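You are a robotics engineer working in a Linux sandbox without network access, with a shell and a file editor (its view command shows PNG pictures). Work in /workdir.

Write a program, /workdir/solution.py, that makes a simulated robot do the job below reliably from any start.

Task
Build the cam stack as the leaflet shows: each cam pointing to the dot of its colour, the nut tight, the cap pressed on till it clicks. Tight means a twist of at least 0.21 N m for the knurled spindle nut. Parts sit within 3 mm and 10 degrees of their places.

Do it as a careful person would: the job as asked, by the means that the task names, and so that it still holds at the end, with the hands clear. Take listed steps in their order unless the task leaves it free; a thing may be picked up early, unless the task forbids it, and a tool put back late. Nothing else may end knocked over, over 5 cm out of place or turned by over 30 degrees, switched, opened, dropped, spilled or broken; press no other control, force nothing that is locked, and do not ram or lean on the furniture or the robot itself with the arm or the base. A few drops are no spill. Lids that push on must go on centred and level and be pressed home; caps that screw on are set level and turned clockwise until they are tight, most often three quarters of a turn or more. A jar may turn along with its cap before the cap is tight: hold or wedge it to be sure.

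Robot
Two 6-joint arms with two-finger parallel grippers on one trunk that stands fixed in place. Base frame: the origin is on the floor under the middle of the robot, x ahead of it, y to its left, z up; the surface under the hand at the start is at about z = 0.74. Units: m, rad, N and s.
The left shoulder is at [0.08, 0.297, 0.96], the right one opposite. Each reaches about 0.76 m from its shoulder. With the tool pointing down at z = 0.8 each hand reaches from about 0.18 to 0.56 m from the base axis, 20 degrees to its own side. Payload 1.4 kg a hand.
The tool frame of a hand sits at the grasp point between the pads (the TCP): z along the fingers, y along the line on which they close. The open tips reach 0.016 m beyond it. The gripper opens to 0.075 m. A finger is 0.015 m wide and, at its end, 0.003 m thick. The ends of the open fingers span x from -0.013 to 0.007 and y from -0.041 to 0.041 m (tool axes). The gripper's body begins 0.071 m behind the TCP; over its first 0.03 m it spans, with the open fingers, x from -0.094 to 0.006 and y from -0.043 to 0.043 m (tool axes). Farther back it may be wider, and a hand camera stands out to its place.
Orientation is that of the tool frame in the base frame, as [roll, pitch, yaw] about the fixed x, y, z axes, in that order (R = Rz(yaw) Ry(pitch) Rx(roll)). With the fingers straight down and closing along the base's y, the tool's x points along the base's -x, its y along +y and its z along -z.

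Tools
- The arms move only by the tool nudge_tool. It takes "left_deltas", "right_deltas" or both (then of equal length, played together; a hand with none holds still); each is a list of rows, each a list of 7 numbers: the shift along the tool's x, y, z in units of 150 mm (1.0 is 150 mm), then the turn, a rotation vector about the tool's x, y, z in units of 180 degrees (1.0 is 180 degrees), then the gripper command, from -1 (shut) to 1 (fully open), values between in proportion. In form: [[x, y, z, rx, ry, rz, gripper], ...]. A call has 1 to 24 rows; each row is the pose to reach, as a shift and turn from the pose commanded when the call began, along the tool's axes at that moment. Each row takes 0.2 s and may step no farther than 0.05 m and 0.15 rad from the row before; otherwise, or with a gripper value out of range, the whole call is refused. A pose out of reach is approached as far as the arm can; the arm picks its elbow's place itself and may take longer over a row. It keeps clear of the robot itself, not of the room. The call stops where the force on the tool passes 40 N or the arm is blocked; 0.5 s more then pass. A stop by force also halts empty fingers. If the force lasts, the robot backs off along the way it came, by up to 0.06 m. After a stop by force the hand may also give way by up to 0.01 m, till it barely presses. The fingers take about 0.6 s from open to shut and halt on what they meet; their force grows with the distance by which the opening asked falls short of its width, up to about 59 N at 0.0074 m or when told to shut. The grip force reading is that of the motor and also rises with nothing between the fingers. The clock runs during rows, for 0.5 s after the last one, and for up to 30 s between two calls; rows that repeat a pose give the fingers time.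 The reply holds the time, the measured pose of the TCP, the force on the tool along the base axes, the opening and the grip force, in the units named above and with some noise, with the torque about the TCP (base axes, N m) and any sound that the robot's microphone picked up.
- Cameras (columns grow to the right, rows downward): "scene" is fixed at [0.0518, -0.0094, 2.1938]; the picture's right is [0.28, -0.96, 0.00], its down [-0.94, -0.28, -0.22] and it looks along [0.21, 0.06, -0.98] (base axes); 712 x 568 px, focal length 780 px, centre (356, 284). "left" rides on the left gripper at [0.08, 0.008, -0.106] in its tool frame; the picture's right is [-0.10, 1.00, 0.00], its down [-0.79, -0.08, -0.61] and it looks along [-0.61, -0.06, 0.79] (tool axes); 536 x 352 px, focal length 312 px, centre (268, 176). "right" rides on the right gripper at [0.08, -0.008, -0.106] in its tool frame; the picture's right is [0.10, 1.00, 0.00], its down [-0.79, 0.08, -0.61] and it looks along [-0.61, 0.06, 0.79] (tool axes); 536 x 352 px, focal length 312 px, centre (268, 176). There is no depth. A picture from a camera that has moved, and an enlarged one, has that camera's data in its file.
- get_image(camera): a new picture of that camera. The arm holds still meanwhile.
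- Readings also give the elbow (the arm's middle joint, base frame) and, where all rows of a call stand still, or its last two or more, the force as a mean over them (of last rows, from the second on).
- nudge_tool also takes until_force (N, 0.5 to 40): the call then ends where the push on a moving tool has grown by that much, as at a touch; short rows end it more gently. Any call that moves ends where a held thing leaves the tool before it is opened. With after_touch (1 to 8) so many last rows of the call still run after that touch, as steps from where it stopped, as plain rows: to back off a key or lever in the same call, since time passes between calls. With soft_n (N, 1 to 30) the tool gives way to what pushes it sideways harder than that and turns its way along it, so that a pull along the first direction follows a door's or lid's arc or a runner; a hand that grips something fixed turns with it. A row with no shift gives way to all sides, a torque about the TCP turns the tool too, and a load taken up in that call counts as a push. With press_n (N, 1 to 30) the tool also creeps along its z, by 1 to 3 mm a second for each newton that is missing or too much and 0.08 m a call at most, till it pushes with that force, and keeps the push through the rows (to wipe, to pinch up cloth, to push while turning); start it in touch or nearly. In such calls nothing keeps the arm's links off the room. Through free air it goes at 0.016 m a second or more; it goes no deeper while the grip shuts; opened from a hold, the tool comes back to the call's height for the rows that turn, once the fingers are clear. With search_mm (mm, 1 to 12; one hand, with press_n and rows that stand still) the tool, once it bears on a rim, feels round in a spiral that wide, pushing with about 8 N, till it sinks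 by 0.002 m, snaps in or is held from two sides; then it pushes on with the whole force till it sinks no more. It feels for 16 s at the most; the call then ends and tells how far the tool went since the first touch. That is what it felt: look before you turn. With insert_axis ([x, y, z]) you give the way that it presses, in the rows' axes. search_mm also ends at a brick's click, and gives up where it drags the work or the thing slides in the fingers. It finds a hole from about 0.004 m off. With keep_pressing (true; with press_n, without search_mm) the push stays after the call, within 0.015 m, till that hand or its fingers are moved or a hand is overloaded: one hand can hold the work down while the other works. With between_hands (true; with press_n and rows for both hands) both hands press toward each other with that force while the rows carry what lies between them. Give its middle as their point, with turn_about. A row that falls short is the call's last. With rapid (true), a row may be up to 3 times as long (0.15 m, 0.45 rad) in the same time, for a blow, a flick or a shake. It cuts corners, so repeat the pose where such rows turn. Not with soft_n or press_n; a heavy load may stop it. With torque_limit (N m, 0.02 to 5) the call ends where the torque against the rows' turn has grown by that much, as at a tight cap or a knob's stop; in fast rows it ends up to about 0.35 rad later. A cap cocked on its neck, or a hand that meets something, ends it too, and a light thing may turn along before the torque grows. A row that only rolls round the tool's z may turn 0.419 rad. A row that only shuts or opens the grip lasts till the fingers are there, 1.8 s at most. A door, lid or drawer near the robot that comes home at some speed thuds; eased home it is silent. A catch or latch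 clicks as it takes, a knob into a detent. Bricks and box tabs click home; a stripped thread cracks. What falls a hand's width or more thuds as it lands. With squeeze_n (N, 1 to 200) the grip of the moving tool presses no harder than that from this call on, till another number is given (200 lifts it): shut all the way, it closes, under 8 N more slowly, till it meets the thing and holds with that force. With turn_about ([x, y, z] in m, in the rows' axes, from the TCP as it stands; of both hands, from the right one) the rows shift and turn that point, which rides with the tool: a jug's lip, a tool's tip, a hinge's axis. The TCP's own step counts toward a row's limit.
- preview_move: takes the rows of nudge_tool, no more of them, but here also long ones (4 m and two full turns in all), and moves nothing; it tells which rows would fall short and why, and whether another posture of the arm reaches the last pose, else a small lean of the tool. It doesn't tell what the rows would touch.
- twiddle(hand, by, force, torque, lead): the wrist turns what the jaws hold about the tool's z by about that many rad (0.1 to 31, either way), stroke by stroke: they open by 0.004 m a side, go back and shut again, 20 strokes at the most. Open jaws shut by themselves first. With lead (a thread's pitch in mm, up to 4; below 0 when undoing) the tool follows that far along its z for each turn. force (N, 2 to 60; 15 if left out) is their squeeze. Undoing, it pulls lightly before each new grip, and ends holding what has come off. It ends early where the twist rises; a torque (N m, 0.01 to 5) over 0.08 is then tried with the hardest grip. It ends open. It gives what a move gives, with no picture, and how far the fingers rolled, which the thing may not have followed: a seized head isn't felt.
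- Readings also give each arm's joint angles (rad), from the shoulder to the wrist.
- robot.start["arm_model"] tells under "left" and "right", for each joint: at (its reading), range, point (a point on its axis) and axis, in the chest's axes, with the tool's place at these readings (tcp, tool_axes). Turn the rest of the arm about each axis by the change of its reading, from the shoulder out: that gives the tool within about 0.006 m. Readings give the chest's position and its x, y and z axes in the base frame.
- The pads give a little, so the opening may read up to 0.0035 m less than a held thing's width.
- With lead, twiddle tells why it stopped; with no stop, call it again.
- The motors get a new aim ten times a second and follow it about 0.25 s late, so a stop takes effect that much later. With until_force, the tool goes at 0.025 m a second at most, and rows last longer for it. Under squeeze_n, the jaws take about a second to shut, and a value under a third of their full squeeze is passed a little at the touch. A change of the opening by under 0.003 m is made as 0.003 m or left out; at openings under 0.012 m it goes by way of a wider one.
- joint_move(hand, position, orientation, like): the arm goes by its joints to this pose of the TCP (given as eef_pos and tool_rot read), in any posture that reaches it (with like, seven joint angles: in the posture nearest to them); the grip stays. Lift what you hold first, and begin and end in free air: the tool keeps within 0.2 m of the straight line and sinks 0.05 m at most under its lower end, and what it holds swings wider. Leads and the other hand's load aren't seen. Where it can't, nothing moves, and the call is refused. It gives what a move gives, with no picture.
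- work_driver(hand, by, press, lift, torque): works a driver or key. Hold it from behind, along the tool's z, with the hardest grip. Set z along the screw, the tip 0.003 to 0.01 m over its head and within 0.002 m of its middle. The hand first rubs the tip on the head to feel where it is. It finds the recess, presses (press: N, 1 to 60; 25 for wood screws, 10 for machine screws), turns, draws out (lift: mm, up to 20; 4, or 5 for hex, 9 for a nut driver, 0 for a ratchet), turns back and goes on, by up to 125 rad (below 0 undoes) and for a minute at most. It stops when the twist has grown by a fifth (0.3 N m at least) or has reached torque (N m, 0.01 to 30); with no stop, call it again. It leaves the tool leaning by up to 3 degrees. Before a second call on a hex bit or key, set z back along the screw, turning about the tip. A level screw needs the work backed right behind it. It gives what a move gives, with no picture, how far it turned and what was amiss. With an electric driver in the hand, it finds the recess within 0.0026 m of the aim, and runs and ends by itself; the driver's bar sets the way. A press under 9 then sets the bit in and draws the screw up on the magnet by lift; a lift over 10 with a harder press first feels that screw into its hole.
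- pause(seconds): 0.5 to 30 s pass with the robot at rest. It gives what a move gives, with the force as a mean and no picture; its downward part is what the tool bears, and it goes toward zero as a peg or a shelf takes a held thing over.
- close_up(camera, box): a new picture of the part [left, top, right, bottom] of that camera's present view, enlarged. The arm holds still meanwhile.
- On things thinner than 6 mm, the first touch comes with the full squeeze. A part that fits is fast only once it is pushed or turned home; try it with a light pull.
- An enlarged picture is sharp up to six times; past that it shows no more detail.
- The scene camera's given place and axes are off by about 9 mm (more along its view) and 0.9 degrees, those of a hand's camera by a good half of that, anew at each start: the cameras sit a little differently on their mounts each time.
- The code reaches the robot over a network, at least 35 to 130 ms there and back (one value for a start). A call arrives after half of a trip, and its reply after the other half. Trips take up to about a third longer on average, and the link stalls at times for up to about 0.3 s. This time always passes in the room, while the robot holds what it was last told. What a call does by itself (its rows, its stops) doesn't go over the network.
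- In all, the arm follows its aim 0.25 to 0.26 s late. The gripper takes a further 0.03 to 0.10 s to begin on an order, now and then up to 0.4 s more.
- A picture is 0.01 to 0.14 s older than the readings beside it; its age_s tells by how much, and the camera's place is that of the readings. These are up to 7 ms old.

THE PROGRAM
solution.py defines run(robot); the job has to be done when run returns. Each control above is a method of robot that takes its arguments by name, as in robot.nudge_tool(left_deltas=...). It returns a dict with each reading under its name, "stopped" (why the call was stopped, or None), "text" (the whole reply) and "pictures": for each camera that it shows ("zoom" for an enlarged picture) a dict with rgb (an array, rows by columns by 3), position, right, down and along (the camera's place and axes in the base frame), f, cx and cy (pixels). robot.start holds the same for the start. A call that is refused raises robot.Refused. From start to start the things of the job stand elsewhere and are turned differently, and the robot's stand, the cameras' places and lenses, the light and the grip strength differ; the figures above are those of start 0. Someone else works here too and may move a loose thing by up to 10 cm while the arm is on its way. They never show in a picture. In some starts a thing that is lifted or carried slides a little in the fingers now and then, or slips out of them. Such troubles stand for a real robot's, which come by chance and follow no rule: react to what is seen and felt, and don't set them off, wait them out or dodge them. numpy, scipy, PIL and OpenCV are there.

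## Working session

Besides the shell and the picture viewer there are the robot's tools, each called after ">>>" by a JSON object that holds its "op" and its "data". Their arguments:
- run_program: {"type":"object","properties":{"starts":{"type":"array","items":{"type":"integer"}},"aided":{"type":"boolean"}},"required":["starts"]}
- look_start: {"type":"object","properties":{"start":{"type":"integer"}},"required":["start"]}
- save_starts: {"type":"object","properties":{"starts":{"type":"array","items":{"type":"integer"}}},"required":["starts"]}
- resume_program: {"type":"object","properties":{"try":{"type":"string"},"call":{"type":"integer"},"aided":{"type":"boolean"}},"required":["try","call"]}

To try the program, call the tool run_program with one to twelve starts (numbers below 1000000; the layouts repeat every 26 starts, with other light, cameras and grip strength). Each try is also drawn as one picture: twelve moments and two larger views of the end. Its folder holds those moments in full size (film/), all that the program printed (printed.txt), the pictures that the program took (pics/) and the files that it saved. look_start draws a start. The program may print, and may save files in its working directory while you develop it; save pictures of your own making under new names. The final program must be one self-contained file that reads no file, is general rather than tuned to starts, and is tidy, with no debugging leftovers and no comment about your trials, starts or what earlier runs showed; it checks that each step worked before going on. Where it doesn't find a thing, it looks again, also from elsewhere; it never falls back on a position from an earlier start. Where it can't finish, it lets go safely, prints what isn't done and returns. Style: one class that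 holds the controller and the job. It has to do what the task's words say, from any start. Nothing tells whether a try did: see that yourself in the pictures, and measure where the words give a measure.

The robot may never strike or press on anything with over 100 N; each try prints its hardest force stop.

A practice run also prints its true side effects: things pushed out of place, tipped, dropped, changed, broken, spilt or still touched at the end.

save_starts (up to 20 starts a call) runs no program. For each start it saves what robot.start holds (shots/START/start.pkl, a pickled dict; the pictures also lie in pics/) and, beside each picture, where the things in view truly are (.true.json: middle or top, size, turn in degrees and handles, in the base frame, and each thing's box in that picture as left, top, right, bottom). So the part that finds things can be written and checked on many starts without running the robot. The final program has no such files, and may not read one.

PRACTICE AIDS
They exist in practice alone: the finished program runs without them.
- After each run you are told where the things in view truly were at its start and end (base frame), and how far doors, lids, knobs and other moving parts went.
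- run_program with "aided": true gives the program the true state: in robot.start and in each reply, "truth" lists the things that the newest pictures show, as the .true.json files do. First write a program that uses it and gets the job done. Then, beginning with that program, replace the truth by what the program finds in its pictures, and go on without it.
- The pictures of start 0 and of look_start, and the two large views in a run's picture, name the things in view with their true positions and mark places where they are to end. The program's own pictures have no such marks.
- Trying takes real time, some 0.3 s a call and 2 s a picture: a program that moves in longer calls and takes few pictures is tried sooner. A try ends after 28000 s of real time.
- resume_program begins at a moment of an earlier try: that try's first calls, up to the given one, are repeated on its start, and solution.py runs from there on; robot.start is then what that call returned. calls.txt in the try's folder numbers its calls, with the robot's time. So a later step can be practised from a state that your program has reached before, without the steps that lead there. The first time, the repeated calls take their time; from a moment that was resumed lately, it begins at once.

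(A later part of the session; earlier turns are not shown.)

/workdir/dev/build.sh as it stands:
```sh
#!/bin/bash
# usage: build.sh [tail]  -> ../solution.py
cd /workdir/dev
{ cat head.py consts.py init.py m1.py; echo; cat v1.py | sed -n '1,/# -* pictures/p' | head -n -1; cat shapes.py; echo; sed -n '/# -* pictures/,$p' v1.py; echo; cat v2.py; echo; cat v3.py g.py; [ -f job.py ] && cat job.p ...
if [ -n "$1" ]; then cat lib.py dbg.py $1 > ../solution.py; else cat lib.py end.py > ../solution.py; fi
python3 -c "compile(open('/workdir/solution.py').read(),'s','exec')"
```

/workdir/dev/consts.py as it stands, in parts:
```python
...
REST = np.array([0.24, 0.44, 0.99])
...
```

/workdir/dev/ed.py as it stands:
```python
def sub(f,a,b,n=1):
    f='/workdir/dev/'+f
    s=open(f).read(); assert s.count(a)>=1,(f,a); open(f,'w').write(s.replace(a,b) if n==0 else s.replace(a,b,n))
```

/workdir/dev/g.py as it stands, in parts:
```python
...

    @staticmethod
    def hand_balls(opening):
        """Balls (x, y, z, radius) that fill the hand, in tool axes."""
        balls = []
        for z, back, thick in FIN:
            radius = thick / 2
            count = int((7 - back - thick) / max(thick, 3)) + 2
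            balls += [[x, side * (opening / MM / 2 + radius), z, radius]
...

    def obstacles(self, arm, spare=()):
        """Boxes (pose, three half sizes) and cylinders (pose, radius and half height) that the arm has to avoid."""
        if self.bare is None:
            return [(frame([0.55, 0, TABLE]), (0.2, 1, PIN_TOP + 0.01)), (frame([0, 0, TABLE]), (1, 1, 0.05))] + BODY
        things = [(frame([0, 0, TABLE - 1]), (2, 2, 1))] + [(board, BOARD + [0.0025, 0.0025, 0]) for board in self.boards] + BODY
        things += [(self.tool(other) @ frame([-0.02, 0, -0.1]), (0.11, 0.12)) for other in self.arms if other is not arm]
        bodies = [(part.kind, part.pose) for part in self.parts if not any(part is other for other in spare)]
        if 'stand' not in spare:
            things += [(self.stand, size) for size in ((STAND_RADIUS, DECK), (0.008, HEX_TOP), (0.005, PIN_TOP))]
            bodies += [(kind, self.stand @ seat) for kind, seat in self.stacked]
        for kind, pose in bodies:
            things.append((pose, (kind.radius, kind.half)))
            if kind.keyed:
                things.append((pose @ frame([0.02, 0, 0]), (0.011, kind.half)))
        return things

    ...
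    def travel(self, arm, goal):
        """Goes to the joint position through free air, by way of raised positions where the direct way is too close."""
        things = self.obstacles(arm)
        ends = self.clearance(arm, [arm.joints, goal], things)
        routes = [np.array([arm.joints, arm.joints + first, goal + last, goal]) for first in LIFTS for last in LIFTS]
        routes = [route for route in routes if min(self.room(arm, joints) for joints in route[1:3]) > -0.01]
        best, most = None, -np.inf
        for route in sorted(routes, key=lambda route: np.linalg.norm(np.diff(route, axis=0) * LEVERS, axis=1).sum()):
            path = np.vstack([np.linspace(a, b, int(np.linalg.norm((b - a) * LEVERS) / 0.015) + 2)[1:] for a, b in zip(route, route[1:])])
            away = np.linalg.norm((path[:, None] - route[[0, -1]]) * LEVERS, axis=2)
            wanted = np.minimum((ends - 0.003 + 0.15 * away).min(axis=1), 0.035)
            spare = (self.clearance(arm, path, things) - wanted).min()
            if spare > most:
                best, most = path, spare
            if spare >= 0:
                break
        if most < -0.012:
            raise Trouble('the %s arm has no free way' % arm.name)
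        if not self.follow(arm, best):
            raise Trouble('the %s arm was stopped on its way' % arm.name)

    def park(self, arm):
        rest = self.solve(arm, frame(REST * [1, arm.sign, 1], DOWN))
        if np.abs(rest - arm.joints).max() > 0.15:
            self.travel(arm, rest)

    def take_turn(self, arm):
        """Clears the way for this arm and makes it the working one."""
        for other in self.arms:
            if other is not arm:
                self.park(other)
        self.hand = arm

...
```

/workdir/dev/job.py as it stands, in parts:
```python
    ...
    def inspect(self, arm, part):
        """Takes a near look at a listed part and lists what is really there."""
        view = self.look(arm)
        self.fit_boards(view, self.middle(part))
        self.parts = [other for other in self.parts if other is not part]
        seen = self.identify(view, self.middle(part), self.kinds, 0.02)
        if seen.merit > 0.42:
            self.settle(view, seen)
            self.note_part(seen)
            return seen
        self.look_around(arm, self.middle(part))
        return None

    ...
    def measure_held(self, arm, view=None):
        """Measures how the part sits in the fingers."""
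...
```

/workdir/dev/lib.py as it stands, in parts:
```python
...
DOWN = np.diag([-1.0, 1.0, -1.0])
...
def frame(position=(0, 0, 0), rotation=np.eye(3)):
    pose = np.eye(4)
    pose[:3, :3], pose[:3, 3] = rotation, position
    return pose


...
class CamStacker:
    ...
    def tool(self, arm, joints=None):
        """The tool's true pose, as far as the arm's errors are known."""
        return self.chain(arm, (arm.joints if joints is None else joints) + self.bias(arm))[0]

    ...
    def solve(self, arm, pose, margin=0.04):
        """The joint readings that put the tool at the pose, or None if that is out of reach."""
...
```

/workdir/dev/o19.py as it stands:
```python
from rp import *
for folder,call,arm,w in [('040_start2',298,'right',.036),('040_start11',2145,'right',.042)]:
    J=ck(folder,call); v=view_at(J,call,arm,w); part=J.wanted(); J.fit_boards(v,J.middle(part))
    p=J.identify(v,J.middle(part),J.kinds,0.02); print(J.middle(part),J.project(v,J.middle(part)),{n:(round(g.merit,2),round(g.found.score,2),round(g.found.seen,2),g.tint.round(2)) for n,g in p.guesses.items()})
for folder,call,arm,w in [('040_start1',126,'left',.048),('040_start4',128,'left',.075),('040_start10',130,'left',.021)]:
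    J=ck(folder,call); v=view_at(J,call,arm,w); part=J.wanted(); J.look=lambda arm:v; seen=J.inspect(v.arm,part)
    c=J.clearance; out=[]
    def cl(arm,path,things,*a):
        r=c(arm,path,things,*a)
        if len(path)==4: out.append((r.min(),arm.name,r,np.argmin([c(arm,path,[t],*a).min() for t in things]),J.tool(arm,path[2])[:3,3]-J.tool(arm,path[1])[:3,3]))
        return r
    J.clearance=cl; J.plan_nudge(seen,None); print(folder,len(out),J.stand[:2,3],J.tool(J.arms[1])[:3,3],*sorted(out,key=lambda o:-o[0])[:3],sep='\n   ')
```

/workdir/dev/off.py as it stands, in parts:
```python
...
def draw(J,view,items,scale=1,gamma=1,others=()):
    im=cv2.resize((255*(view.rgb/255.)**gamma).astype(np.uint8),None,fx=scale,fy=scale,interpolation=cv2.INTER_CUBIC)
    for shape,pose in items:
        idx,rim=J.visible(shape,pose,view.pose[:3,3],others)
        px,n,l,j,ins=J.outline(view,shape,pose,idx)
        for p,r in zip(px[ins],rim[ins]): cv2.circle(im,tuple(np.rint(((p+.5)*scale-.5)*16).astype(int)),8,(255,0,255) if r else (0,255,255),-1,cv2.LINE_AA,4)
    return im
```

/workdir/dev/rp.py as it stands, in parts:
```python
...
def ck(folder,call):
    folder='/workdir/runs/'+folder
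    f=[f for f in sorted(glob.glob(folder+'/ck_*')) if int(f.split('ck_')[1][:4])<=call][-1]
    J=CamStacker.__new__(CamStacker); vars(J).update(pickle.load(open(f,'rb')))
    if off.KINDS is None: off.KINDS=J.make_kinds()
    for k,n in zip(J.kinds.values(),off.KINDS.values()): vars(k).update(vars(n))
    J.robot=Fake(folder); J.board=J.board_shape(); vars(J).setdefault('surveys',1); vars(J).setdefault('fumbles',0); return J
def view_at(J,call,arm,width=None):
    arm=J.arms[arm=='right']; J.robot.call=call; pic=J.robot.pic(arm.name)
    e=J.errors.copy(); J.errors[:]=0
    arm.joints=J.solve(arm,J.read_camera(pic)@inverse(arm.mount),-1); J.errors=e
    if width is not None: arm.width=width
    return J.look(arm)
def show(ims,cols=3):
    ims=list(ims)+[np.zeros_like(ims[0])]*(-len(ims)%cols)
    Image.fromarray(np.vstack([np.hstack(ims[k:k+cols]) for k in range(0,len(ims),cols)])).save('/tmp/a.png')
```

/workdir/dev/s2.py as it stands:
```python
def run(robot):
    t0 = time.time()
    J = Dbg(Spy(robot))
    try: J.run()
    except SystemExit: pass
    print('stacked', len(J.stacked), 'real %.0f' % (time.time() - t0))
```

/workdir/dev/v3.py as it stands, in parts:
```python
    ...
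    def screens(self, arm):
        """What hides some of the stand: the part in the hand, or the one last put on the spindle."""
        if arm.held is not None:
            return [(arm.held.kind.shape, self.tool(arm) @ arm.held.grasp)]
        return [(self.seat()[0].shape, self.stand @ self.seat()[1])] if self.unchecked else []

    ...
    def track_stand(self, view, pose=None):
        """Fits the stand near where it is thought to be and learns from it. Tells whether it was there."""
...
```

```bash
cd /workdir/dev; python3 - <<'E'
from ed import sub
sub('g.py',"def obstacles(self, arm, spare=()):","def obstacles(self, arm, spare=(), parked=True):")
sub('g.py',"""        things += [(self.tool(other) @ frame([-0.02, 0, -0.1]), (0.11, 0.12)) for other in self.arms if other is not arm]
""","""        other = self.arms[arm is self.arms[0]]
        things.append(((self.rest(other) if parked else self.tool(other)) @ frame([-0.02, 0, -0.1]), (0.11, 0.12)))
""")
sub('g.py',"""        things = self.obstacles(arm)
        ends =""","""        things = self.obstacles(arm, parked=False)
        ends =""")
sub('g.py',"""    def park(self, arm):
        rest = self.solve(arm, frame(REST * [1, arm.sign, 1], DOWN))
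""","""    @staticmethod
    def rest(arm):
        return frame(REST * [1, arm.sign, 1], DOWN)

    def park(self, arm):
        rest = self.solve(arm, self.rest(arm))
""")
sub('g.py',"""        for other in self.arms:
            if other is not arm:
                self.park(other)
""","""        self.park(self.arms[arm is self.arms[0]])
""")
sub('job.py',"if seen.merit > 0.42:","if seen.merit > (0.32 if seen.kind is part.kind is self.kinds['cap'] else 0.42):")
E
./build.sh s2.py; python3 o19.py | tail -21; cat > o20.py <<'E'
from rp import *
ims=[]
for folder,call,arm,w in [('040_start8',351,'left',.0344),('040_start8',363,'left',.0344),('040_start11',838,'right',.0167),('040_start12',454,'right',.046),('040_start9',843,'right',.046),('040_start12',24,'left',.075)][:5]:
    J=ck(folder,call); v=view_at(J,call,arm,w); J.unchecked=True; t=time.time()
    if v.arm.held: J.measure_held(v.arm,v)
    fit=J.fit; sc=[]
    J.fit=lambda *a,**k:(sc.append(fit(*a,**k)),sc[-1])[1]
    print(folder,call,J.track_stand(v),[round(f.score,2) for f in sc],'%.1f'%(time.time()-t))
    ims.append(draw(J,v,[(J.assembly,J.stand)],others=J.screens(v.arm)))
show(ims)
for folder,call in [('040_start11',2160),('040_start1',688),('040_start0',0),('040_start18',0),('040_start12',0),('040_start9',0),('040_start3',0),('040_start5',0),('040_start8',0)]:
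    f=sorted(glob.glob('/workdir/runs/%s/ck_*_13h.pkl'%folder))[-1 if folder=='040_start18' else 0]; call=int(f.split('ck_')[1][:4])+1
    J=ck(folder,call); v=view_at(J,call,'right'); g=v.arm.held.grasp.copy(); J.measure_held(v.arm,v); print(folder,(v.arm.held.grasp-g)[:3,3]*1e3)
E
python3 o20.py
```

```text
040_start1
   56
   [ 0.3643 -0.0097]
   [ 0.3345 -0.0337  0.9184]
   (np.float64(0.011488124948007269), 'right', array([0.0512, 0.0115, 0.03  , 0.0377]), np.int64(1), array([-0.0087, -0.0369,  0.    ]))
   (np.float64(0.010840467941003113), 'left', array([0.0423, 0.0108, 0.0401, 0.0475]), np.int64(1), array([-0.0087, -0.0369,  0.    ]))
   (np.float64(0.010724030470346977), 'right', array([0.0398, 0.0107, 0.0159, 0.025 ]), np.int64(1), array([-0.0087, -0.0369,  0.    ]))
040_start4
   79
   [ 0.3631 -0.0158]
   [ 0.3298 -0.0444  0.9193]
   (np.float64(0.013409597210054105), 'right', array([0.0364, 0.0134, 0.0223, 0.0202]), np.int64(1), array([-0.0222, -0.03  ,  0.    ]))
   (np.float64(0.012954724548939388), 'right', array([0.0443, 0.013 , 0.0227, 0.0349]), np.int64(1), array([-0.0222, -0.03  ,  0.    ]))
   (np.float64(0.012954724548939318), 'left', array([0.0443, 0.013 , 0.0293, 0.035 ]), np.int64(1), array([-0.0142, -0.03  , -0.    ]))
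040_start10
   61
   [ 0.3656 -0.0115]
   [ 0.3408 -0.0428  0.9161]
   (np.float64(0.004040912350092227), 'right', array([0.0426, 0.004 , 0.0125, 0.0145]), np.int64(1), array([-0.008 , -0.0376, -0.    ]))
   (np.float64(0.003622832722069331), 'left', array([0.0359, 0.0036, 0.0361, 0.0327]), np.int64(1), array([-0.036 , -0.0136,  0.    ]))
   (np.float64(0.003484012013770018), 'right', array([0.0534, 0.0035, 0.0105, 0.0155]), np.int64(1), array([-0.008 , -0.0376, -0.    ]))
040_start8 351 True [np.float64(0.26), np.float64(0.21), np.float64(0.65)] 0.1
040_start8 363 True [np.float64(0.24), np.float64(0.23), np.float64(0.65)] 0.1
040_start11 838 True [np.float64(0.31), np.float64(0.67)] 0.1
040_start12 454 True [np.float64(0.33), np.float64(0.69)] 0.1
040_start9 843 False [np.float64(0.25), np.float64(0.23), np.float64(0.22), np.float64(0.28), np.float64(0.21)] 0.2
040_start11 [-2.2758 -0.8334  1.7237]
040_start1 [-2.3422 -0.2394  1.9103]
040_start0 [-1.2034  0.1903  1.3798]
040_start18 [-2.1963  0.1998  1.3102]
040_start12 [-1.7482  0.2114  0.2531]
040_start9 [-1.413   0.4482  1.8406]
040_start3 [-2.0487  0.128   3.3406]
040_start5 [-1.2888  0.1286  0.8869]
040_start8 [0.1934 0.4176 0.374 ]
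```

View /tmp/a.png

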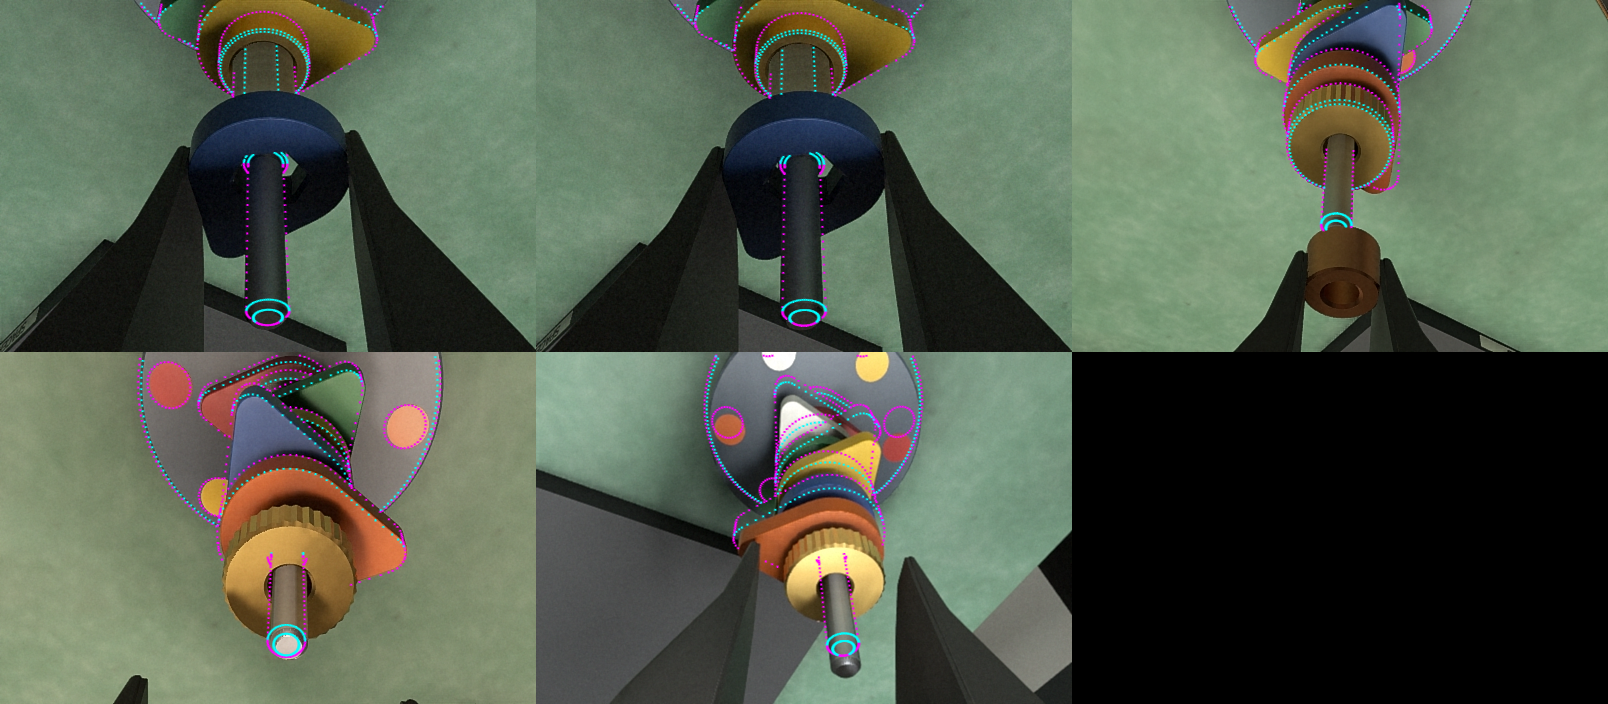

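```bash
cd /workdir/dev && ls && cat build.sh && cat s2.py && wc -l lib.py job.py g.py ../solution.py && cat rep.sh
```

```text
a4.py
base0.py
build.sh
c1.py
c2.py
c3.py
c4.py
c5.py
colours.pkl
consts.py
dbg.py
e1.py
e2.py
e3.py
e4.py
e5.py
ed.py
end.py
f1.py
f2.py
f3.py
f4.py
fingers.pkl
g.py
head.py
init.py
job.py
k1.py
k2.py
k3.py
k4.py
k5.py
k6.py
k7.py
kin0.py
lib.py
m1.py
mk.sh
mont.py
o1.py
o10.py
o11.py
o12.py
o13.py
o14.py
o15.py
o16.py
o17.py
o18.py
o19.py
o2.py
o20.py
o3.py
o4.py
o5.py
o6.py
o7.py
o8.py
o9.py
off.py
p1.py
p2.py
p3.py
p4.py
p5.py
partobs.pkl
rep.sh
rp.py
s1.py
s2.py
s3.py
s4.py
shapes.py
shapes_dev.py
st1.py
standfits.pkl
standfits2.pkl
t0.py
t1.py
top.py
v1.py
v2.py
v3.py
vis.py
#!/bin/bash
# usage: build.sh [tail]  -> ../solution.py
cd /workdir/dev
{ cat head.py consts.py init.py m1.py; echo; cat v1.py | sed -n '1,/# -* pictures/p' | head -n -1; cat shapes.py; echo; sed -n '/# -* pictures/,$p' v1.py; echo; cat v2.py; echo; cat v3.py g.py; [ -f job.py ] && cat job.py; } > lib.py
if [ -n "$1" ]; then cat lib.py dbg.py $1 > ../solution.py; else cat lib.py end.py > ../solution.py; fi
python3 -c "compile(open('/workdir/solution.py').read(),'s','exec')"
def run(robot):
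    t0 = time.time()
    J = Dbg(Spy(robot))
    try: J.run()
    except SystemExit: pass
    print('stacked', len(J.stacked), 'real %.0f' % (time.time() - t0))
  2071 lib.py
   555 job.py
   395 g.py
  2234 ../solution.py
  5255 total
#!/bin/bash
# usage: rep.sh NNN  -> short report of a batch
for d in /workdir/runs/$1_start*; do echo "== ${d##*_} $(grep -c lined $d/log.txt) lined, $(grep -c ' stage' $d/log.txt) staged, $(grep -c ' tow ' $d/log.txt) tows, $(grep -c identify $d/log.txt) ident; $(grep TIGHT $d/log.txt | cut -c6- | tr '\n' ' ')"
grep -E "SETBACK|STOPPED|REACH|TEXT|ASTRAY|picked False|NUDGE|BLOCKED|PUT BACK|HUNT|SURVEY|track FAILED|[0-9] not on|neg ON" $d/log.txt | grep -v "heard: snap" | sed -e 's/RuntimeError//; s/ < advance < advance//' | cut -c1-${2:-150} | head -${3:-12}; done
```

```bash
cd /workdir/dev && cat job.py
```

```text
    # ------------------------------------------------------------ handling parts

    def draw_back(self, arm, targets):
        """Leaves a tight place along the first of these straight ways that is within reach."""
        for target in targets:
            if self.line(arm, target) is not None:
                return self.glide(arm, target)
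        return False

    def rise(self, arm, height):
        tool = self.tool(arm)
        home = unit((SHOULDER * [1, arm.sign, 1] - tool[:3, 3]) * [1, 1, 0])
        return self.draw_back(arm, [frame(tool[:3, 3] + height * (UP + share * home), tool[:3, :3]) for share in (0, 0.15, 0.5, 1)])

    def check_stand(self, arm, swing=0.0):
        """Takes a look at the whole stand, and searches the table if it has gone."""
        self.take_turn(arm)
        if not (self.face(arm, self.stand[:3, 3] + 0.03 * UP, 0.27, swing) and self.see_stand(arm) or self.study_stand(arm, self.scan(arm))):
            raise Trouble('the stand is not to be seen')

    def bring_stand(self):
        """Slides the stand to where both hands can reach down over its spindle."""
        for _ in range(5):
            goal = self.plan_drag()
            if goal is None:
                break
            arm = self.plan_tow(goal)[0]
            self.check_stand(arm)
            goal = self.plan_drag()
            if goal is not None:
                self.tow(arm, *self.plan_tow(goal, arm)[1:])
                self.check_stand(arm)
        self.berth = self.stand[:2, 3]

    def tow(self, arm, entry, start, end):
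        """Grips the spindle from the side and slides the stand along, unless it has been moved meanwhile."""
        stand = self.stand
        arm.opening = 0.045
        self.travel(arm, self.solve(arm, entry))
        if not self.track_stand(self.look(arm)) or np.linalg.norm(gap(self.stand, stand)[:2]) > 0.01:
            return
        self.glide(arm, self.stand @ inverse(stand) @ start)
        self.set_grip(arm, 0)
        if arm.width > 0.008:
            before = self.tool(arm)
            self.glide(arm, end, 0.008)
            self.follow(arm, [arm.joints])
            self.errors[-3:-1] += (self.tool(arm) - before)[:2, 3]
        self.forget([-3, -2, -1], [0.01, 0.01, 0.15])
        self.set_grip(arm, 0.045)
        self.draw_back(arm, [frame(self.tool(arm)[:3, 3] + entry[:3, 3] - start[:3, 3], self.tool(arm)[:3, :3])])
        arm.opening = OPEN

    def settle(self, view, part):
        """Learns the hand's height from a part that rests on the table or a board, and notes where the part is."""
        lowest = apply(part.found.pose, part.kind.shape.points)[:, 2].min()
        expected = raised(part.found.pose, apply(part.pose, part.kind.shape.points)[:, 2].min() - lowest)
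        self.learn(view, part.found, 'table', expected, np.array([1, 1, 0.0005, 1, 1, 1]))
        part.pose = part.guesses[part.kind.name].pose = self.set_down(view, part.kind, part.found.pose)

    def fit_boards(self, view, place):
        """Corrects where the boards near the place are, from their edges in the view."""
        belief = np.diag(np.array([0.006, 0.006, 1e-4, 1e-4, 1e-4, 0.015]) ** -2)
        shifts = sorted(itertools.product(np.arange(-2, 3) * 0.01, repeat=2), key=np.linalg.norm)
        for k, board in enumerate(self.boards):
            for shift in shifts if self.distances(place, [(board, BOARD)]) < 0.06 else []:
                guess = board @ frame([*shift, 0])
                found = self.fit([view], self.board, guess, (view.f / 32, view.f / 50, 5, 3, 2), prior=(guess, belief))
                if found.score > 0.5 and found.info[0, 0] + found.info[1, 1] > 0.0005 ** -2:
                    self.boards[k] = found.pose
                    break

    def inspect(self, arm, part):
        """Takes a near look at a listed part and lists what is really there."""
        view = self.look(arm)
        self.fit_boards(view, self.middle(part))
        self.parts = [other for other in self.parts if other is not part]
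        seen = self.identify(view, self.middle(part), self.kinds, 0.02)
        if seen.merit > (0.32 if seen.kind is part.kind is self.kinds['cap'] else 0.42):
            self.settle(view, seen)
            self.note_part(seen)
            return seen
        self.look_around(arm, self.middle(part))
        return None

    def visit(self, part, swing=0.0):
        """Brings the camera of the nearer arm to the part. Returns that arm."""
        arm = self.arms[int(part.pose[1, 3] < 0)]
        self.take_turn(arm)
        self.face(arm, self.middle(part), 0.2, swing)
        return arm

    def wanted(self):
        """The listed part to take next; of like parts the one nearest to the stand."""
        names = ORDER[len(self.stacked):]
        parts = [part for name, part in zip(names, self.allot()) if name == names[0] and part is not None]
        return min(parts, key=lambda part: np.linalg.norm(part.pose[:3, 3] - self.stand[:3, 3]), default=None)

    def hunt(self):
        """Looks for the next part among the doubtful entries of the list, and then all over the table."""
        for afresh in (False, True):
            if afresh:
                self.survey()
            allotted = self.allot()
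            doubtful = [part for part in self.parts if not any(part is other for other in allotted)]
            for part in sorted(doubtful, key=lambda part: -part.merit)[:3]:
                if self.wanted() is None:
                    self.inspect(self.visit(part), part)
            if self.wanted() is not None:
                return self.wanted()
        raise Trouble('the %s is not to be seen' % ORDER[len(self.stacked)])

    def fetch(self):
        """Finds the next part and picks it up; one that the fingers cannot get at is first slid into the open."""
        arm, seen, misses = None, None, 0
        for attempt in range(10):
            part = self.wanted() or self.hunt()
            present = arm if part is seen else None
            plan = self.plan_pick(part, present)
            if plan is None or misses >= 2:
                plan = self.plan_nudge(part, present) or plan
            if plan is None:
                arm = self.visit(part, (attempt % 3 - 1) * 45 * DEG)
            else:
                arm, away = plan.arm, np.linalg.norm((plan.hover - plan.arm.joints) * LEVERS)
                arm.opening = plan.opening
                self.take_turn(arm)
                self.travel(arm, plan.hover)
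                if part is seen and away < 0.1:
                    if plan.slide is not None:
                        self.nudge(part, plan)
                    elif self.pick(part, plan):
                        return
                    misses = misses + 1 if plan.slide is None else 0
            seen = self.inspect(arm, part)
        raise Trouble('the %s could not be picked up' % ORDER[len(self.stacked)])

    def look_closely(self, arm, kind, pose):
        return self.look(arm, apply(pose, kind.shape.points[::9]), 22)

    def refit(self, view, kind, pose, prior=ROUGH_PRIOR):
        """Fits a part that is near the pose, and searches more widely if it does not fit well there."""
        screens = [(self.board, board) for board in self.boards if apply(pose, kind.shape.points)[:, 2].min() < TABLE + BOARD[2]]
        found = self.fit([view], kind.shape, pose, (10, 7, 5, 3, 2, 1.5, 1.2), screens, (pose, prior))
        if found.score < 0.62:
            other = self.search(view, kind, apply(pose, kind.shape.middle), lying=view.arm.held is None)
            if other.score * other.merit > found.score + 0.05:
                return other
        return found

    def close_in(self, part, plan):
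        """Goes halfway down to the part and measures it again. Tells whether it was there."""
        self.glide(plan.arm, self.backed(plan.pose, 0.022))
        view = self.look_closely(plan.arm, part.kind, part.pose)
        part.found = self.refit(view, part.kind, part.pose)
        if part.found.score > 0.35 and self.unchecked:
            part.pose = part.found.pose
        elif part.found.score > 0.35:
            self.settle(view, part)
        return part.found.score > 0.35

    def ease_to(self, arm, pose):
        """Brings the fingers exactly to a pose close above the table. Tells whether nothing stood in their way."""
        self.glide(arm, self.backed(pose, 0.005), 0.012)
        if self.tool(arm)[2, 3] > pose[2, 3] + 0.012:
            return False
        self.trim(arm, self.backed(pose, 0.005), PAD, np.array([0.001, 0.001, 0.002, 0.03, 0.03, 0.04]), 2)
        return self.glide(arm, pose, 0.008)

    def nudge(self, part, plan):
        """Hooks the part with the shut fingertips and slides it along."""
        arm, place = plan.arm, part.pose[:3, 3]
        if self.close_in(part, plan):
            pose = frame(plan.pose[:3, 3] + part.pose[:3, 3] - place, plan.pose[:3, :3])
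            self.set_grip(arm, 0)
            if self.ease_to(arm, pose):
                self.glide(arm, frame(pose[:3, 3] + plan.slide, pose[:3, :3]), 0.006)
                part.pose = frame(part.pose[:3, 3] + plan.slide, part.pose[:3, :3])
        self.draw_back(arm, [self.backed(self.tool(arm), APPROACH), self.backed(self.tool(arm), 0.03)])
        self.set_grip(arm, plan.opening)

    def pick(self, part, plan):
        """Goes down to the part, grips it and lifts it. Tells whether the hand holds it."""
        arm, kind, hover = plan.arm, part.kind, self.backed(plan.pose, APPROACH)
        plan = self.close_in(part, plan) and self.snug(arm, part, self.squared(part.pose[:3, :3].T @ self.tool(arm)[:3, :3]))
        if plan and self.ease_to(arm, plan.pose):
            self.trim(arm, plan.pose, PAD, np.array([0.0012, 0.0012, 0.0008, 0.04, 0.04, 0.05]), 2)
            self.set_grip(arm, 0)
            if abs(arm.width + 0.001 - plan.span) < 0.005:
                return self.lift(arm, part, plan.span)
            self.set_grip(arm, plan.opening)
        self.draw_back(arm, [hover, self.backed(self.tool(arm), 0.03)])
        return False

    def lift(self, arm, part, span):
        """Lifts the gripped part, and puts it back if it hangs at the very edge of the pads. Tells whether it was kept."""
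        tool, kind = self.tool(arm), part.kind
        grasp = inverse(tool) @ part.pose
        grasp[1, 3] = 0
        arm.held = held = Record(kind=kind, span=span, grasp=self.face_up(kind, grasp), name=ORDER[len(self.stacked)], tint=part.tint)
        self.parts = [other for other in self.parts if other is not part]
        self.rise(arm, APPROACH)
        if self.measure_held(arm) and not self.unchecked and self.fumbles < 2:
            if self.cover(apply(held.grasp, self.contact(kind, held.grasp[:3, :3].T)[0])) < 0.15:
                self.fumbles += 1
                self.put_down(arm, raised(tool, 0.002), part.pose)
        return arm.held is not None

    def squared(self, turn):
        """The nearest turn of the tool, in a part's axes, that closes along the part's axis or square to it."""
        return turn_onto(turn[:, 1], turn[:, 1] * (UP if self.pinched(turn.T) else 1 - UP)) @ turn

    def measure_held(self, arm, view=None):
        """Measures how the part sits in the fingers."""
        held = arm.held
        if arm.width < held.span / 2:
            raise Trouble('the %s slipped out' % held.name)
        if self.pinched(held.grasp):
            return False
        view = view or self.look_closely(arm, held.kind, self.tool(arm) @ held.grasp)
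        tool = self.tool(arm, view.joints)
        axes = np.kron(np.eye(2), tool[:3, :3])
        found = self.refit(view, held.kind, tool @ held.grasp, axes @ np.diag(np.array([0.003, 0.002, 0.003, 0.03, 0.2, 0.2]) ** -2) @ axes.T)
        if found.score > 0.3:
            held.grasp = self.face_up(held.kind, inverse(tool) @ found.pose)
        return found.score > 0.3

    def let_go(self, arm):
        self.follow(arm, [arm.joints])
        self.set_grip(arm, arm.width + GAPE + 0.002)
        arm.held = None

    def put_down(self, arm, pose, rest):
        """Lowers the hand to the pose and leaves its part there, to come to rest as given."""
        self.glide(arm, raised(pose, 0.008), 0.015)
        self.glide(arm, raised(pose, -0.001), 0.005)
        part = Record(kind=arm.held.kind, pose=rest, merit=1.0, tint=arm.held.tint)
        self.let_go(arm)
        self.note_part(Record(**vars(part), guesses={part.kind.name: part}))
        self.draw_back(arm, [self.backed(self.tool(arm), APPROACH)])

    def stage(self, arm):
        """Sets the held part down on a free spot, from where it can be gripped better."""
        pose, rest = self.plan_stage(arm)
        self.travel(arm, self.solve(arm, raised(pose, APPROACH)))
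        self.put_down(arm, pose, rest)

    # ------------------------------------------------------------------ stacking

    def line_up(self, arm, azimuth, height, allowed, offset):
        """Brings the held part onto the spindle's axis at the height, by sight. Returns the tool's pose for that."""
        kind, seat = self.seat()
        for _ in range(4):
            held = self.tool(arm) @ arm.held.grasp
            view = self.look(arm, np.r_[apply(held, kind.shape.points[::9]), apply(self.stand, [[0, 0, PIN_TOP], [0, 0, min(seat[2, 3], 0.08)]])], 18)
            if not (self.measure_held(arm, view) and self.track_stand(view)):
                raise Trouble('the %s or the spindle is not where it should be' % arm.held.name)
            grasp = arm.held.grasp
            yaw = heading(seat[:3, 0]) if kind.keyed else azimuth - heading(grasp[1, :3])
            target = self.over_stand(grasp, yaw + offset[2], height)
            target[:2, 3] += target[:2, :2] @ offset[:2]
            error = gap(target @ grasp, self.tool(arm) @ grasp)
            if np.abs(error / allowed).max() > 3:
                self.glide(arm, target, 0.01)
            self.trim(arm, target, grasp[:3, 3], allowed, 8)
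            if np.linalg.norm(error[:3]) < 0.015 and np.linalg.norm(error[3:]) < 0.08:
                break
        return target

    def height_on_stand(self, arm):
        return (self.tool(arm) @ arm.held.grasp)[2, 3] - TABLE

    def slide_to(self, arm, pose, height):
        """Moves the held part along the spindle to the height, keeping the pose otherwise. Returns the height reached."""
        self.glide(arm, raised(pose, TABLE + height - (pose @ arm.held.grasp)[2, 3]), 0.006, free=False)
        return self.height_on_stand(arm)

    def slip_over(self, arm, azimuth, ledge, allowed):
        """Eases the held part past a ledge of the spindle, lining it up anew each time that it catches."""
        level = ledge + arm.held.kind.half
        for offset in RETRIES:
            pose = self.line_up(arm, azimuth, level + 0.0035, allowed, offset)
            if self.slide_to(arm, pose, level - 0.009) < level - 0.0042:
                return pose
            self.slide_to(arm, pose, level + 0.006)
        raise Trouble('the %s does not go onto the spindle' % arm.held.name)

    def place(self, arm, yaw):
        """Guides the held part over the pin and down the spindle as far as the hand can go."""
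        kind = arm.held.kind
        azimuth = yaw + heading(arm.held.grasp[1, :3])
        self.travel(arm, self.solve(arm, self.over_stand(arm.held.grasp, yaw, PIN_TOP + kind.half + HOVER)))
        fine = np.array([0.0007, 0.0007, 0.0018, 0.02, 0.02, 0.015 if kind.keyed else 0.1])
        if kind.name in ('cam', 'ring'):
            self.slide_to(arm, self.slip_over(arm, azimuth, PIN_TOP, 2 * fine), HEX_TOP + kind.half + 0.005)
        pose = self.slip_over(arm, azimuth, HEX_TOP if kind.name in ('cam', 'ring') else PIN_TOP, fine)
        self.slide_to(arm, pose, THREAD_TOP + kind.half if kind.name == 'nut' else self.lowest(arm.held.grasp))

    def sight_height(self, arm, heights):
        """Looks for the next part on the spindle near each of the heights. Returns its pose on the stand, or None."""
        kind, seat = self.seat()
        poses = [self.stand @ raised(seat, height - seat[2, 3]) for height in heights]
        view = self.look(arm, np.vstack([apply(pose, kind.shape.points[::9]) for pose in poses]), 22)
        belief = np.diag(np.array([0.0007, 0.0007, 0.003, 0.03, 0.03, 0.1]) ** -2)
        found = max((self.fit([view], kind.shape, pose, (6, 4, 3, 2, 1.5), [(self.assembly, self.stand)], (pose, belief))
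                     for pose in poses), key=lambda found: found.score)
        return inverse(self.stand) @ found.pose if found.score > 0.36 else None

    def find_on_spindle(self, arm):
        """Where the next part is on the stand, be it in its place or higher up, or None."""
        kind, seat = self.seat()
        ledge = LEDGES[kind.name] + kind.half
        ladder = np.r_[np.arange(seat[2, 3], ledge, 0.005), ledge]
        for swing in (0, 45 * DEG, -45 * DEG):
            self.check_stand(arm, swing)
            for heights in [ladder] if kind.name in ('nut', 'cap') else [ladder[:1], ladder]:
                pose = self.sight_height(arm, heights)
                if pose is not None:
                    return pose
        return None

    def in_place(self, pose):
        kind, seat = self.seat()
        error = np.abs(gap(seat, pose))
        return error[:3].max() < 0.003 and (error[5] < 10 * DEG or not kind.keyed)

    def add_to_assembly(self):
        kind, seat = self.seat()
        self.stacked.append((kind, seat))
        self.unchecked, self.fumbles = False, 0
        whole, part, turn = self.assembly, kind.shape, int(round(heading(seat[:3, 0]) / DEG))
        outer = np.linalg.norm(part.points[:, :2], axis=1) > 0.9 * kind.radius
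        added = dict(points=apply(seat, part.points), length=part.length, trust=part.trust, creased=part.creased,
                     **{name: getattr(part, name) @ seat[:3, :3].T for name in ('tangents', 'left', 'right')})
        for name, values in added.items():
            setattr(whole, name, np.concatenate([getattr(whole, name), values[outer]]))
        whole.slabs += [(low + seat[2, 3], high + seat[2, 3], np.full(360, -1), np.roll(rim, turn)) for low, high, _, rim in part.slabs]

    def take_off(self, arm, pose):
        """Lifts a part that has not gone home off the spindle."""
        part = Record(kind=self.seat()[0], pose=self.stand @ pose, tint=None)
        plan = self.plan_pick(part, arm)
        if plan is None:
            raise Trouble('the %s cannot be taken off the spindle' % ORDER[len(self.stacked)])
        self.take_turn(plan.arm)
        plan.arm.opening = plan.opening
        self.travel(plan.arm, plan.hover)
        self.pick(part, plan)

    # ------------------------------------------------------------ the nut and the cap

    def upright(self, arm, height, swing=0.0, lean=None):
        """The tool over the spindle with its fingertips at the height, swung round from the way its arm points."""
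        rotation = aimed(heading(self.stand[:3, 3] - SHOULDER * [1, arm.sign, 1]) + swing, arm.lean if lean is None else lean)
        return frame(self.stand[:3, 3] + height * UP - rotation @ TIP, rotation)

    def straddle(self, height, radius):
        """Brings a hand down round the spindle, open and as upright as its reach allows. Returns its arm."""
        def cost(arm, lean, height, swings):
            return (lean / 0.3) ** 2 + max(self.strain(arm, self.solve(arm, self.upright(arm, height, swing, lean))) for swing in swings)

        leans = np.arange(0, 31, 3) * DEG
        arm, lean = min(itertools.product(self.arms, leans[:8]), key=lambda option: cost(*option, height, (-SWING, 0, SWING)))
        above = min(leans[leans >= lean], key=lambda lean: cost(arm, lean, PIN_TOP + 0.025, [0]))
        if np.isinf(cost(arm, above, PIN_TOP + 0.025, [0]) + cost(arm, lean, height, (-SWING, 0, SWING))):
            raise Trouble('the stand is out of reach')
        self.take_turn(arm)
        arm.opening, arm.lean = 2 * radius + GAPE + 0.002, lean
        self.travel(arm, self.solve(arm, self.upright(arm, PIN_TOP + 0.025, 0, above)))
        if not self.track_stand(self.look_at_stand(arm, self.stand)):
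            raise Trouble('the stand has been moved')
        self.glide(arm, self.upright(arm, height), 0.012)
        return arm

    def swivel(self, arm, height, swing, free=False):
        """Swings the upright hand round the spindle. Returns the twist that it then bears, clockwise."""
        start = spin_of(self.tool(arm)[:3, :3] @ self.upright(arm, height)[:3, :3].T)[2]
        swings = np.linspace(start, swing, int(abs(swing - start) / 0.07) + 2)[1:]
        path = [self.solve(arm, self.upright(arm, height, swing), 0.0) for swing in swings]
        if any(joints is None for joints in path) or not self.follow(arm, path, 0.036, free):
            raise Trouble('the hand cannot turn the nut')
        return self.reply[arm.name + '_moment'][2]

    def take_nut(self, arm, height, swing, look):
        """Grips the nut afresh, at this swing of the hand. Returns the height of its middle."""
        kind = self.kinds['nut']
        if arm.opening < 2 * kind.radius:
            self.set_grip(arm, 2 * kind.radius + GAPE + 0.002)
        self.swivel(arm, height, swing, True)
        self.jostle(0.03)
        if look:
            if not self.see_stand(arm):
                raise Trouble('the stand is not where it should be')
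            pose = self.sight_height(arm, [height])
            height = height if pose is None else pose[2, 3]
        self.trim(arm, self.upright(arm, height, swing), PAD, np.array([0.002, 0.002, 0.0013, 0.03, 0.03, 0.2]), 3)
        self.set_grip(arm, 0)
        if abs(arm.width + 0.001 - 2 * kind.radius) > 0.002:
            raise Trouble('the fingers missed the nut')
        return height

    def run_down(self, arm, height):
        """Turns the nut on, stroke by stroke, until it meets the stack. Returns the height of its middle."""
        home = self.seat()[1][2, 3]
        for stroke in range(30):
            height = self.take_nut(arm, height, SWING, stroke % 4 == 0)
            for swing in np.linspace(SWING, -SWING, 2 if height > home + 1.6 * PITCH else 7)[1:]:
                twist = self.swivel(arm, height, swing)
                if twist > np.median(self.idle) + 0.08 and height < home + 2.5 * PITCH:
                    return height
                self.idle.append(twist)
            height = max(height - PITCH * SWING / np.pi, home - 0.001)
        raise Trouble('the nut does not run down')

    def tighten(self, arm, height):
        """Turns the nut in small steps while pressing the stand onto the table. Returns the twist that it reached."""
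        self.take_nut(arm, height, 30 * DEG, False)
        self.press(arm, HOLD_DOWN)
        twists = []
        for swing in np.arange(26, -40, -4) * DEG:
            twists.append(self.swivel(arm, height, swing) - np.median(self.idle))
            if twists[-1] > TWIST:
                break
            if sum(twist > 0.6 * TWIST for twist in twists) in (5, 8):
                self.press(arm, arm.push + 3)
        self.press(arm, 0)
        return max(twists)

    def screw_nut(self, height):
        """Screws the nut down from this height and tightens it."""
        arm = self.straddle(height, self.kinds['nut'].radius)
        twist = self.tighten(arm, self.run_down(arm, height))
        self.withdraw(arm)
        self.jostle(0.1)
        self.check_stand(arm)
        return twist > 0.85 * TWIST

    def withdraw(self, arm):
        """Lets go of what is on the spindle and rises clear of the pin."""
        self.let_go(arm)
        self.jostle(0.015)
        self.rise(arm, TABLE + PIN_TOP + 0.045 - self.tool(arm)[2, 3])
        arm.opening = OPEN

    def press_cap(self, arm):
        """Pushes the held cap down harder and harder until it clicks."""
        self.sounds = ''
        for force in range(6, 34, 4):
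            self.press(arm, force)
            if 'snap' in self.sounds and force > 12:
                break
        self.press(arm, 0)
        self.clicked = 'snap' in self.sounds

    # ------------------------------------------------------------------- the job

    def deliver(self, arm):
        """Puts the held part on the spindle, or sets it down for a better grip."""
        cost, yaw = self.plan_place(arm, arm.held.grasp, 0.06)
        if cost > REGRASP:
            return self.stage(arm)
        self.unchecked = True
        self.place(arm, yaw)
        if arm.held.name == 'cap':
            self.press_cap(arm)
        self.withdraw(arm)

    def check_step(self, arm):
        """Looks where the part has come to rest, and finishes the step or takes the part off again."""
        kind = self.seat()[0]
        if self.clicked:
            return self.add_to_assembly()
        pose = self.find_on_spindle(arm)
        if pose is None:
            self.unchecked = False
            self.look_around(arm, self.stand[:3, 3])
            raise Trouble('the %s is not on the spindle' % kind.name)
        if kind.name == 'nut' and pose[2, 3] < THREAD_TOP + kind.half + 0.004:
            if not self.screw_nut(pose[2, 3]):
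                raise Trouble('the nut is not tight')
        elif not self.in_place(pose):
            self.take_off(arm, pose)
            raise Trouble('the %s did not go home' % kind.name)
        self.add_to_assembly()

    def advance(self):
        """Takes the job one move further."""
        if self.hand.held is not None:
            self.deliver(self.hand)
        elif self.unchecked:
            self.check_step(self.hand)
        else:
            if np.linalg.norm(self.stand[:2, 3] - self.berth) > 0.02:
                self.bring_stand()
            self.fetch()

    def look_around(self, arm, place):
        """Lists the parts that lie near the place."""
        arm.opening = OPEN
        for swing in (-35 * DEG, 35 * DEG):
            if self.face(arm, place, 0.32, swing):
                self.list_parts([self.look(arm)])

    def get_clear(self, arm):
        """After a setback: eases off, keeps hold of what is still in the fingers, and rises into free air."""
        self.press(arm, 0)
        if arm.held is not None and arm.width < arm.held.span / 2:
            arm.held, self.lost = None, self.tool(arm)[:3, 3] * [1, 1, 0] + TABLE * UP
        if arm.held is None and arm.opening < arm.width + 0.004:
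            self.set_grip(arm, arm.width + GAPE)
        place = self.tool(arm)[:3, 3]
        above = PIN_TOP + 0.045 if np.linalg.norm((place - self.stand[:3, 3])[:2]) < 0.04 else 0.08
        if place[2] < TABLE + above:
            self.rise(arm, TABLE + above - place[2])

    def recover(self):
        """Takes stock after a setback: where the stand is, and where a part that slipped out has fallen."""
        self.get_clear(self.hand)
        if self.bare is None:
            return self.survey()
        self.check_stand(self.hand)
        if self.hand.held is not None:
            self.measure_held(self.hand)
        if self.lost is not None:
            self.look_around(self.hand, self.lost)
            self.lost = None

    def finish(self):
        """Sets down whatever is still held and takes both hands away."""
        self.get_clear(self.hand)
        if self.hand.held is not None:
            self.stage(self.hand)
        for arm in self.arms:
            arm.opening = OPEN
            self.park(arm)

    def attempt(self, action):
        """Runs the action and tells whether it went through."""
        try:
            action()
        except Exception as trouble:
            print('Setback: %s.' % trouble)
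            return False
        return True

    def run(self):
        sound, setbacks, moves = self.attempt(self.survey), 0, {}
        while len(self.stacked) < len(ORDER) and setbacks < SETBACKS and moves.setdefault(len(self.stacked), 0) < MOVES:
            moves[len(self.stacked)] += 1
            setbacks += not sound
            sound = self.attempt(self.advance if sound else self.recover)
        self.attempt(self.finish)
        left = ORDER[len(self.stacked):]
        print('Not done: %s.' % ', '.join(left) if left else 'The cam stack is built.')
```

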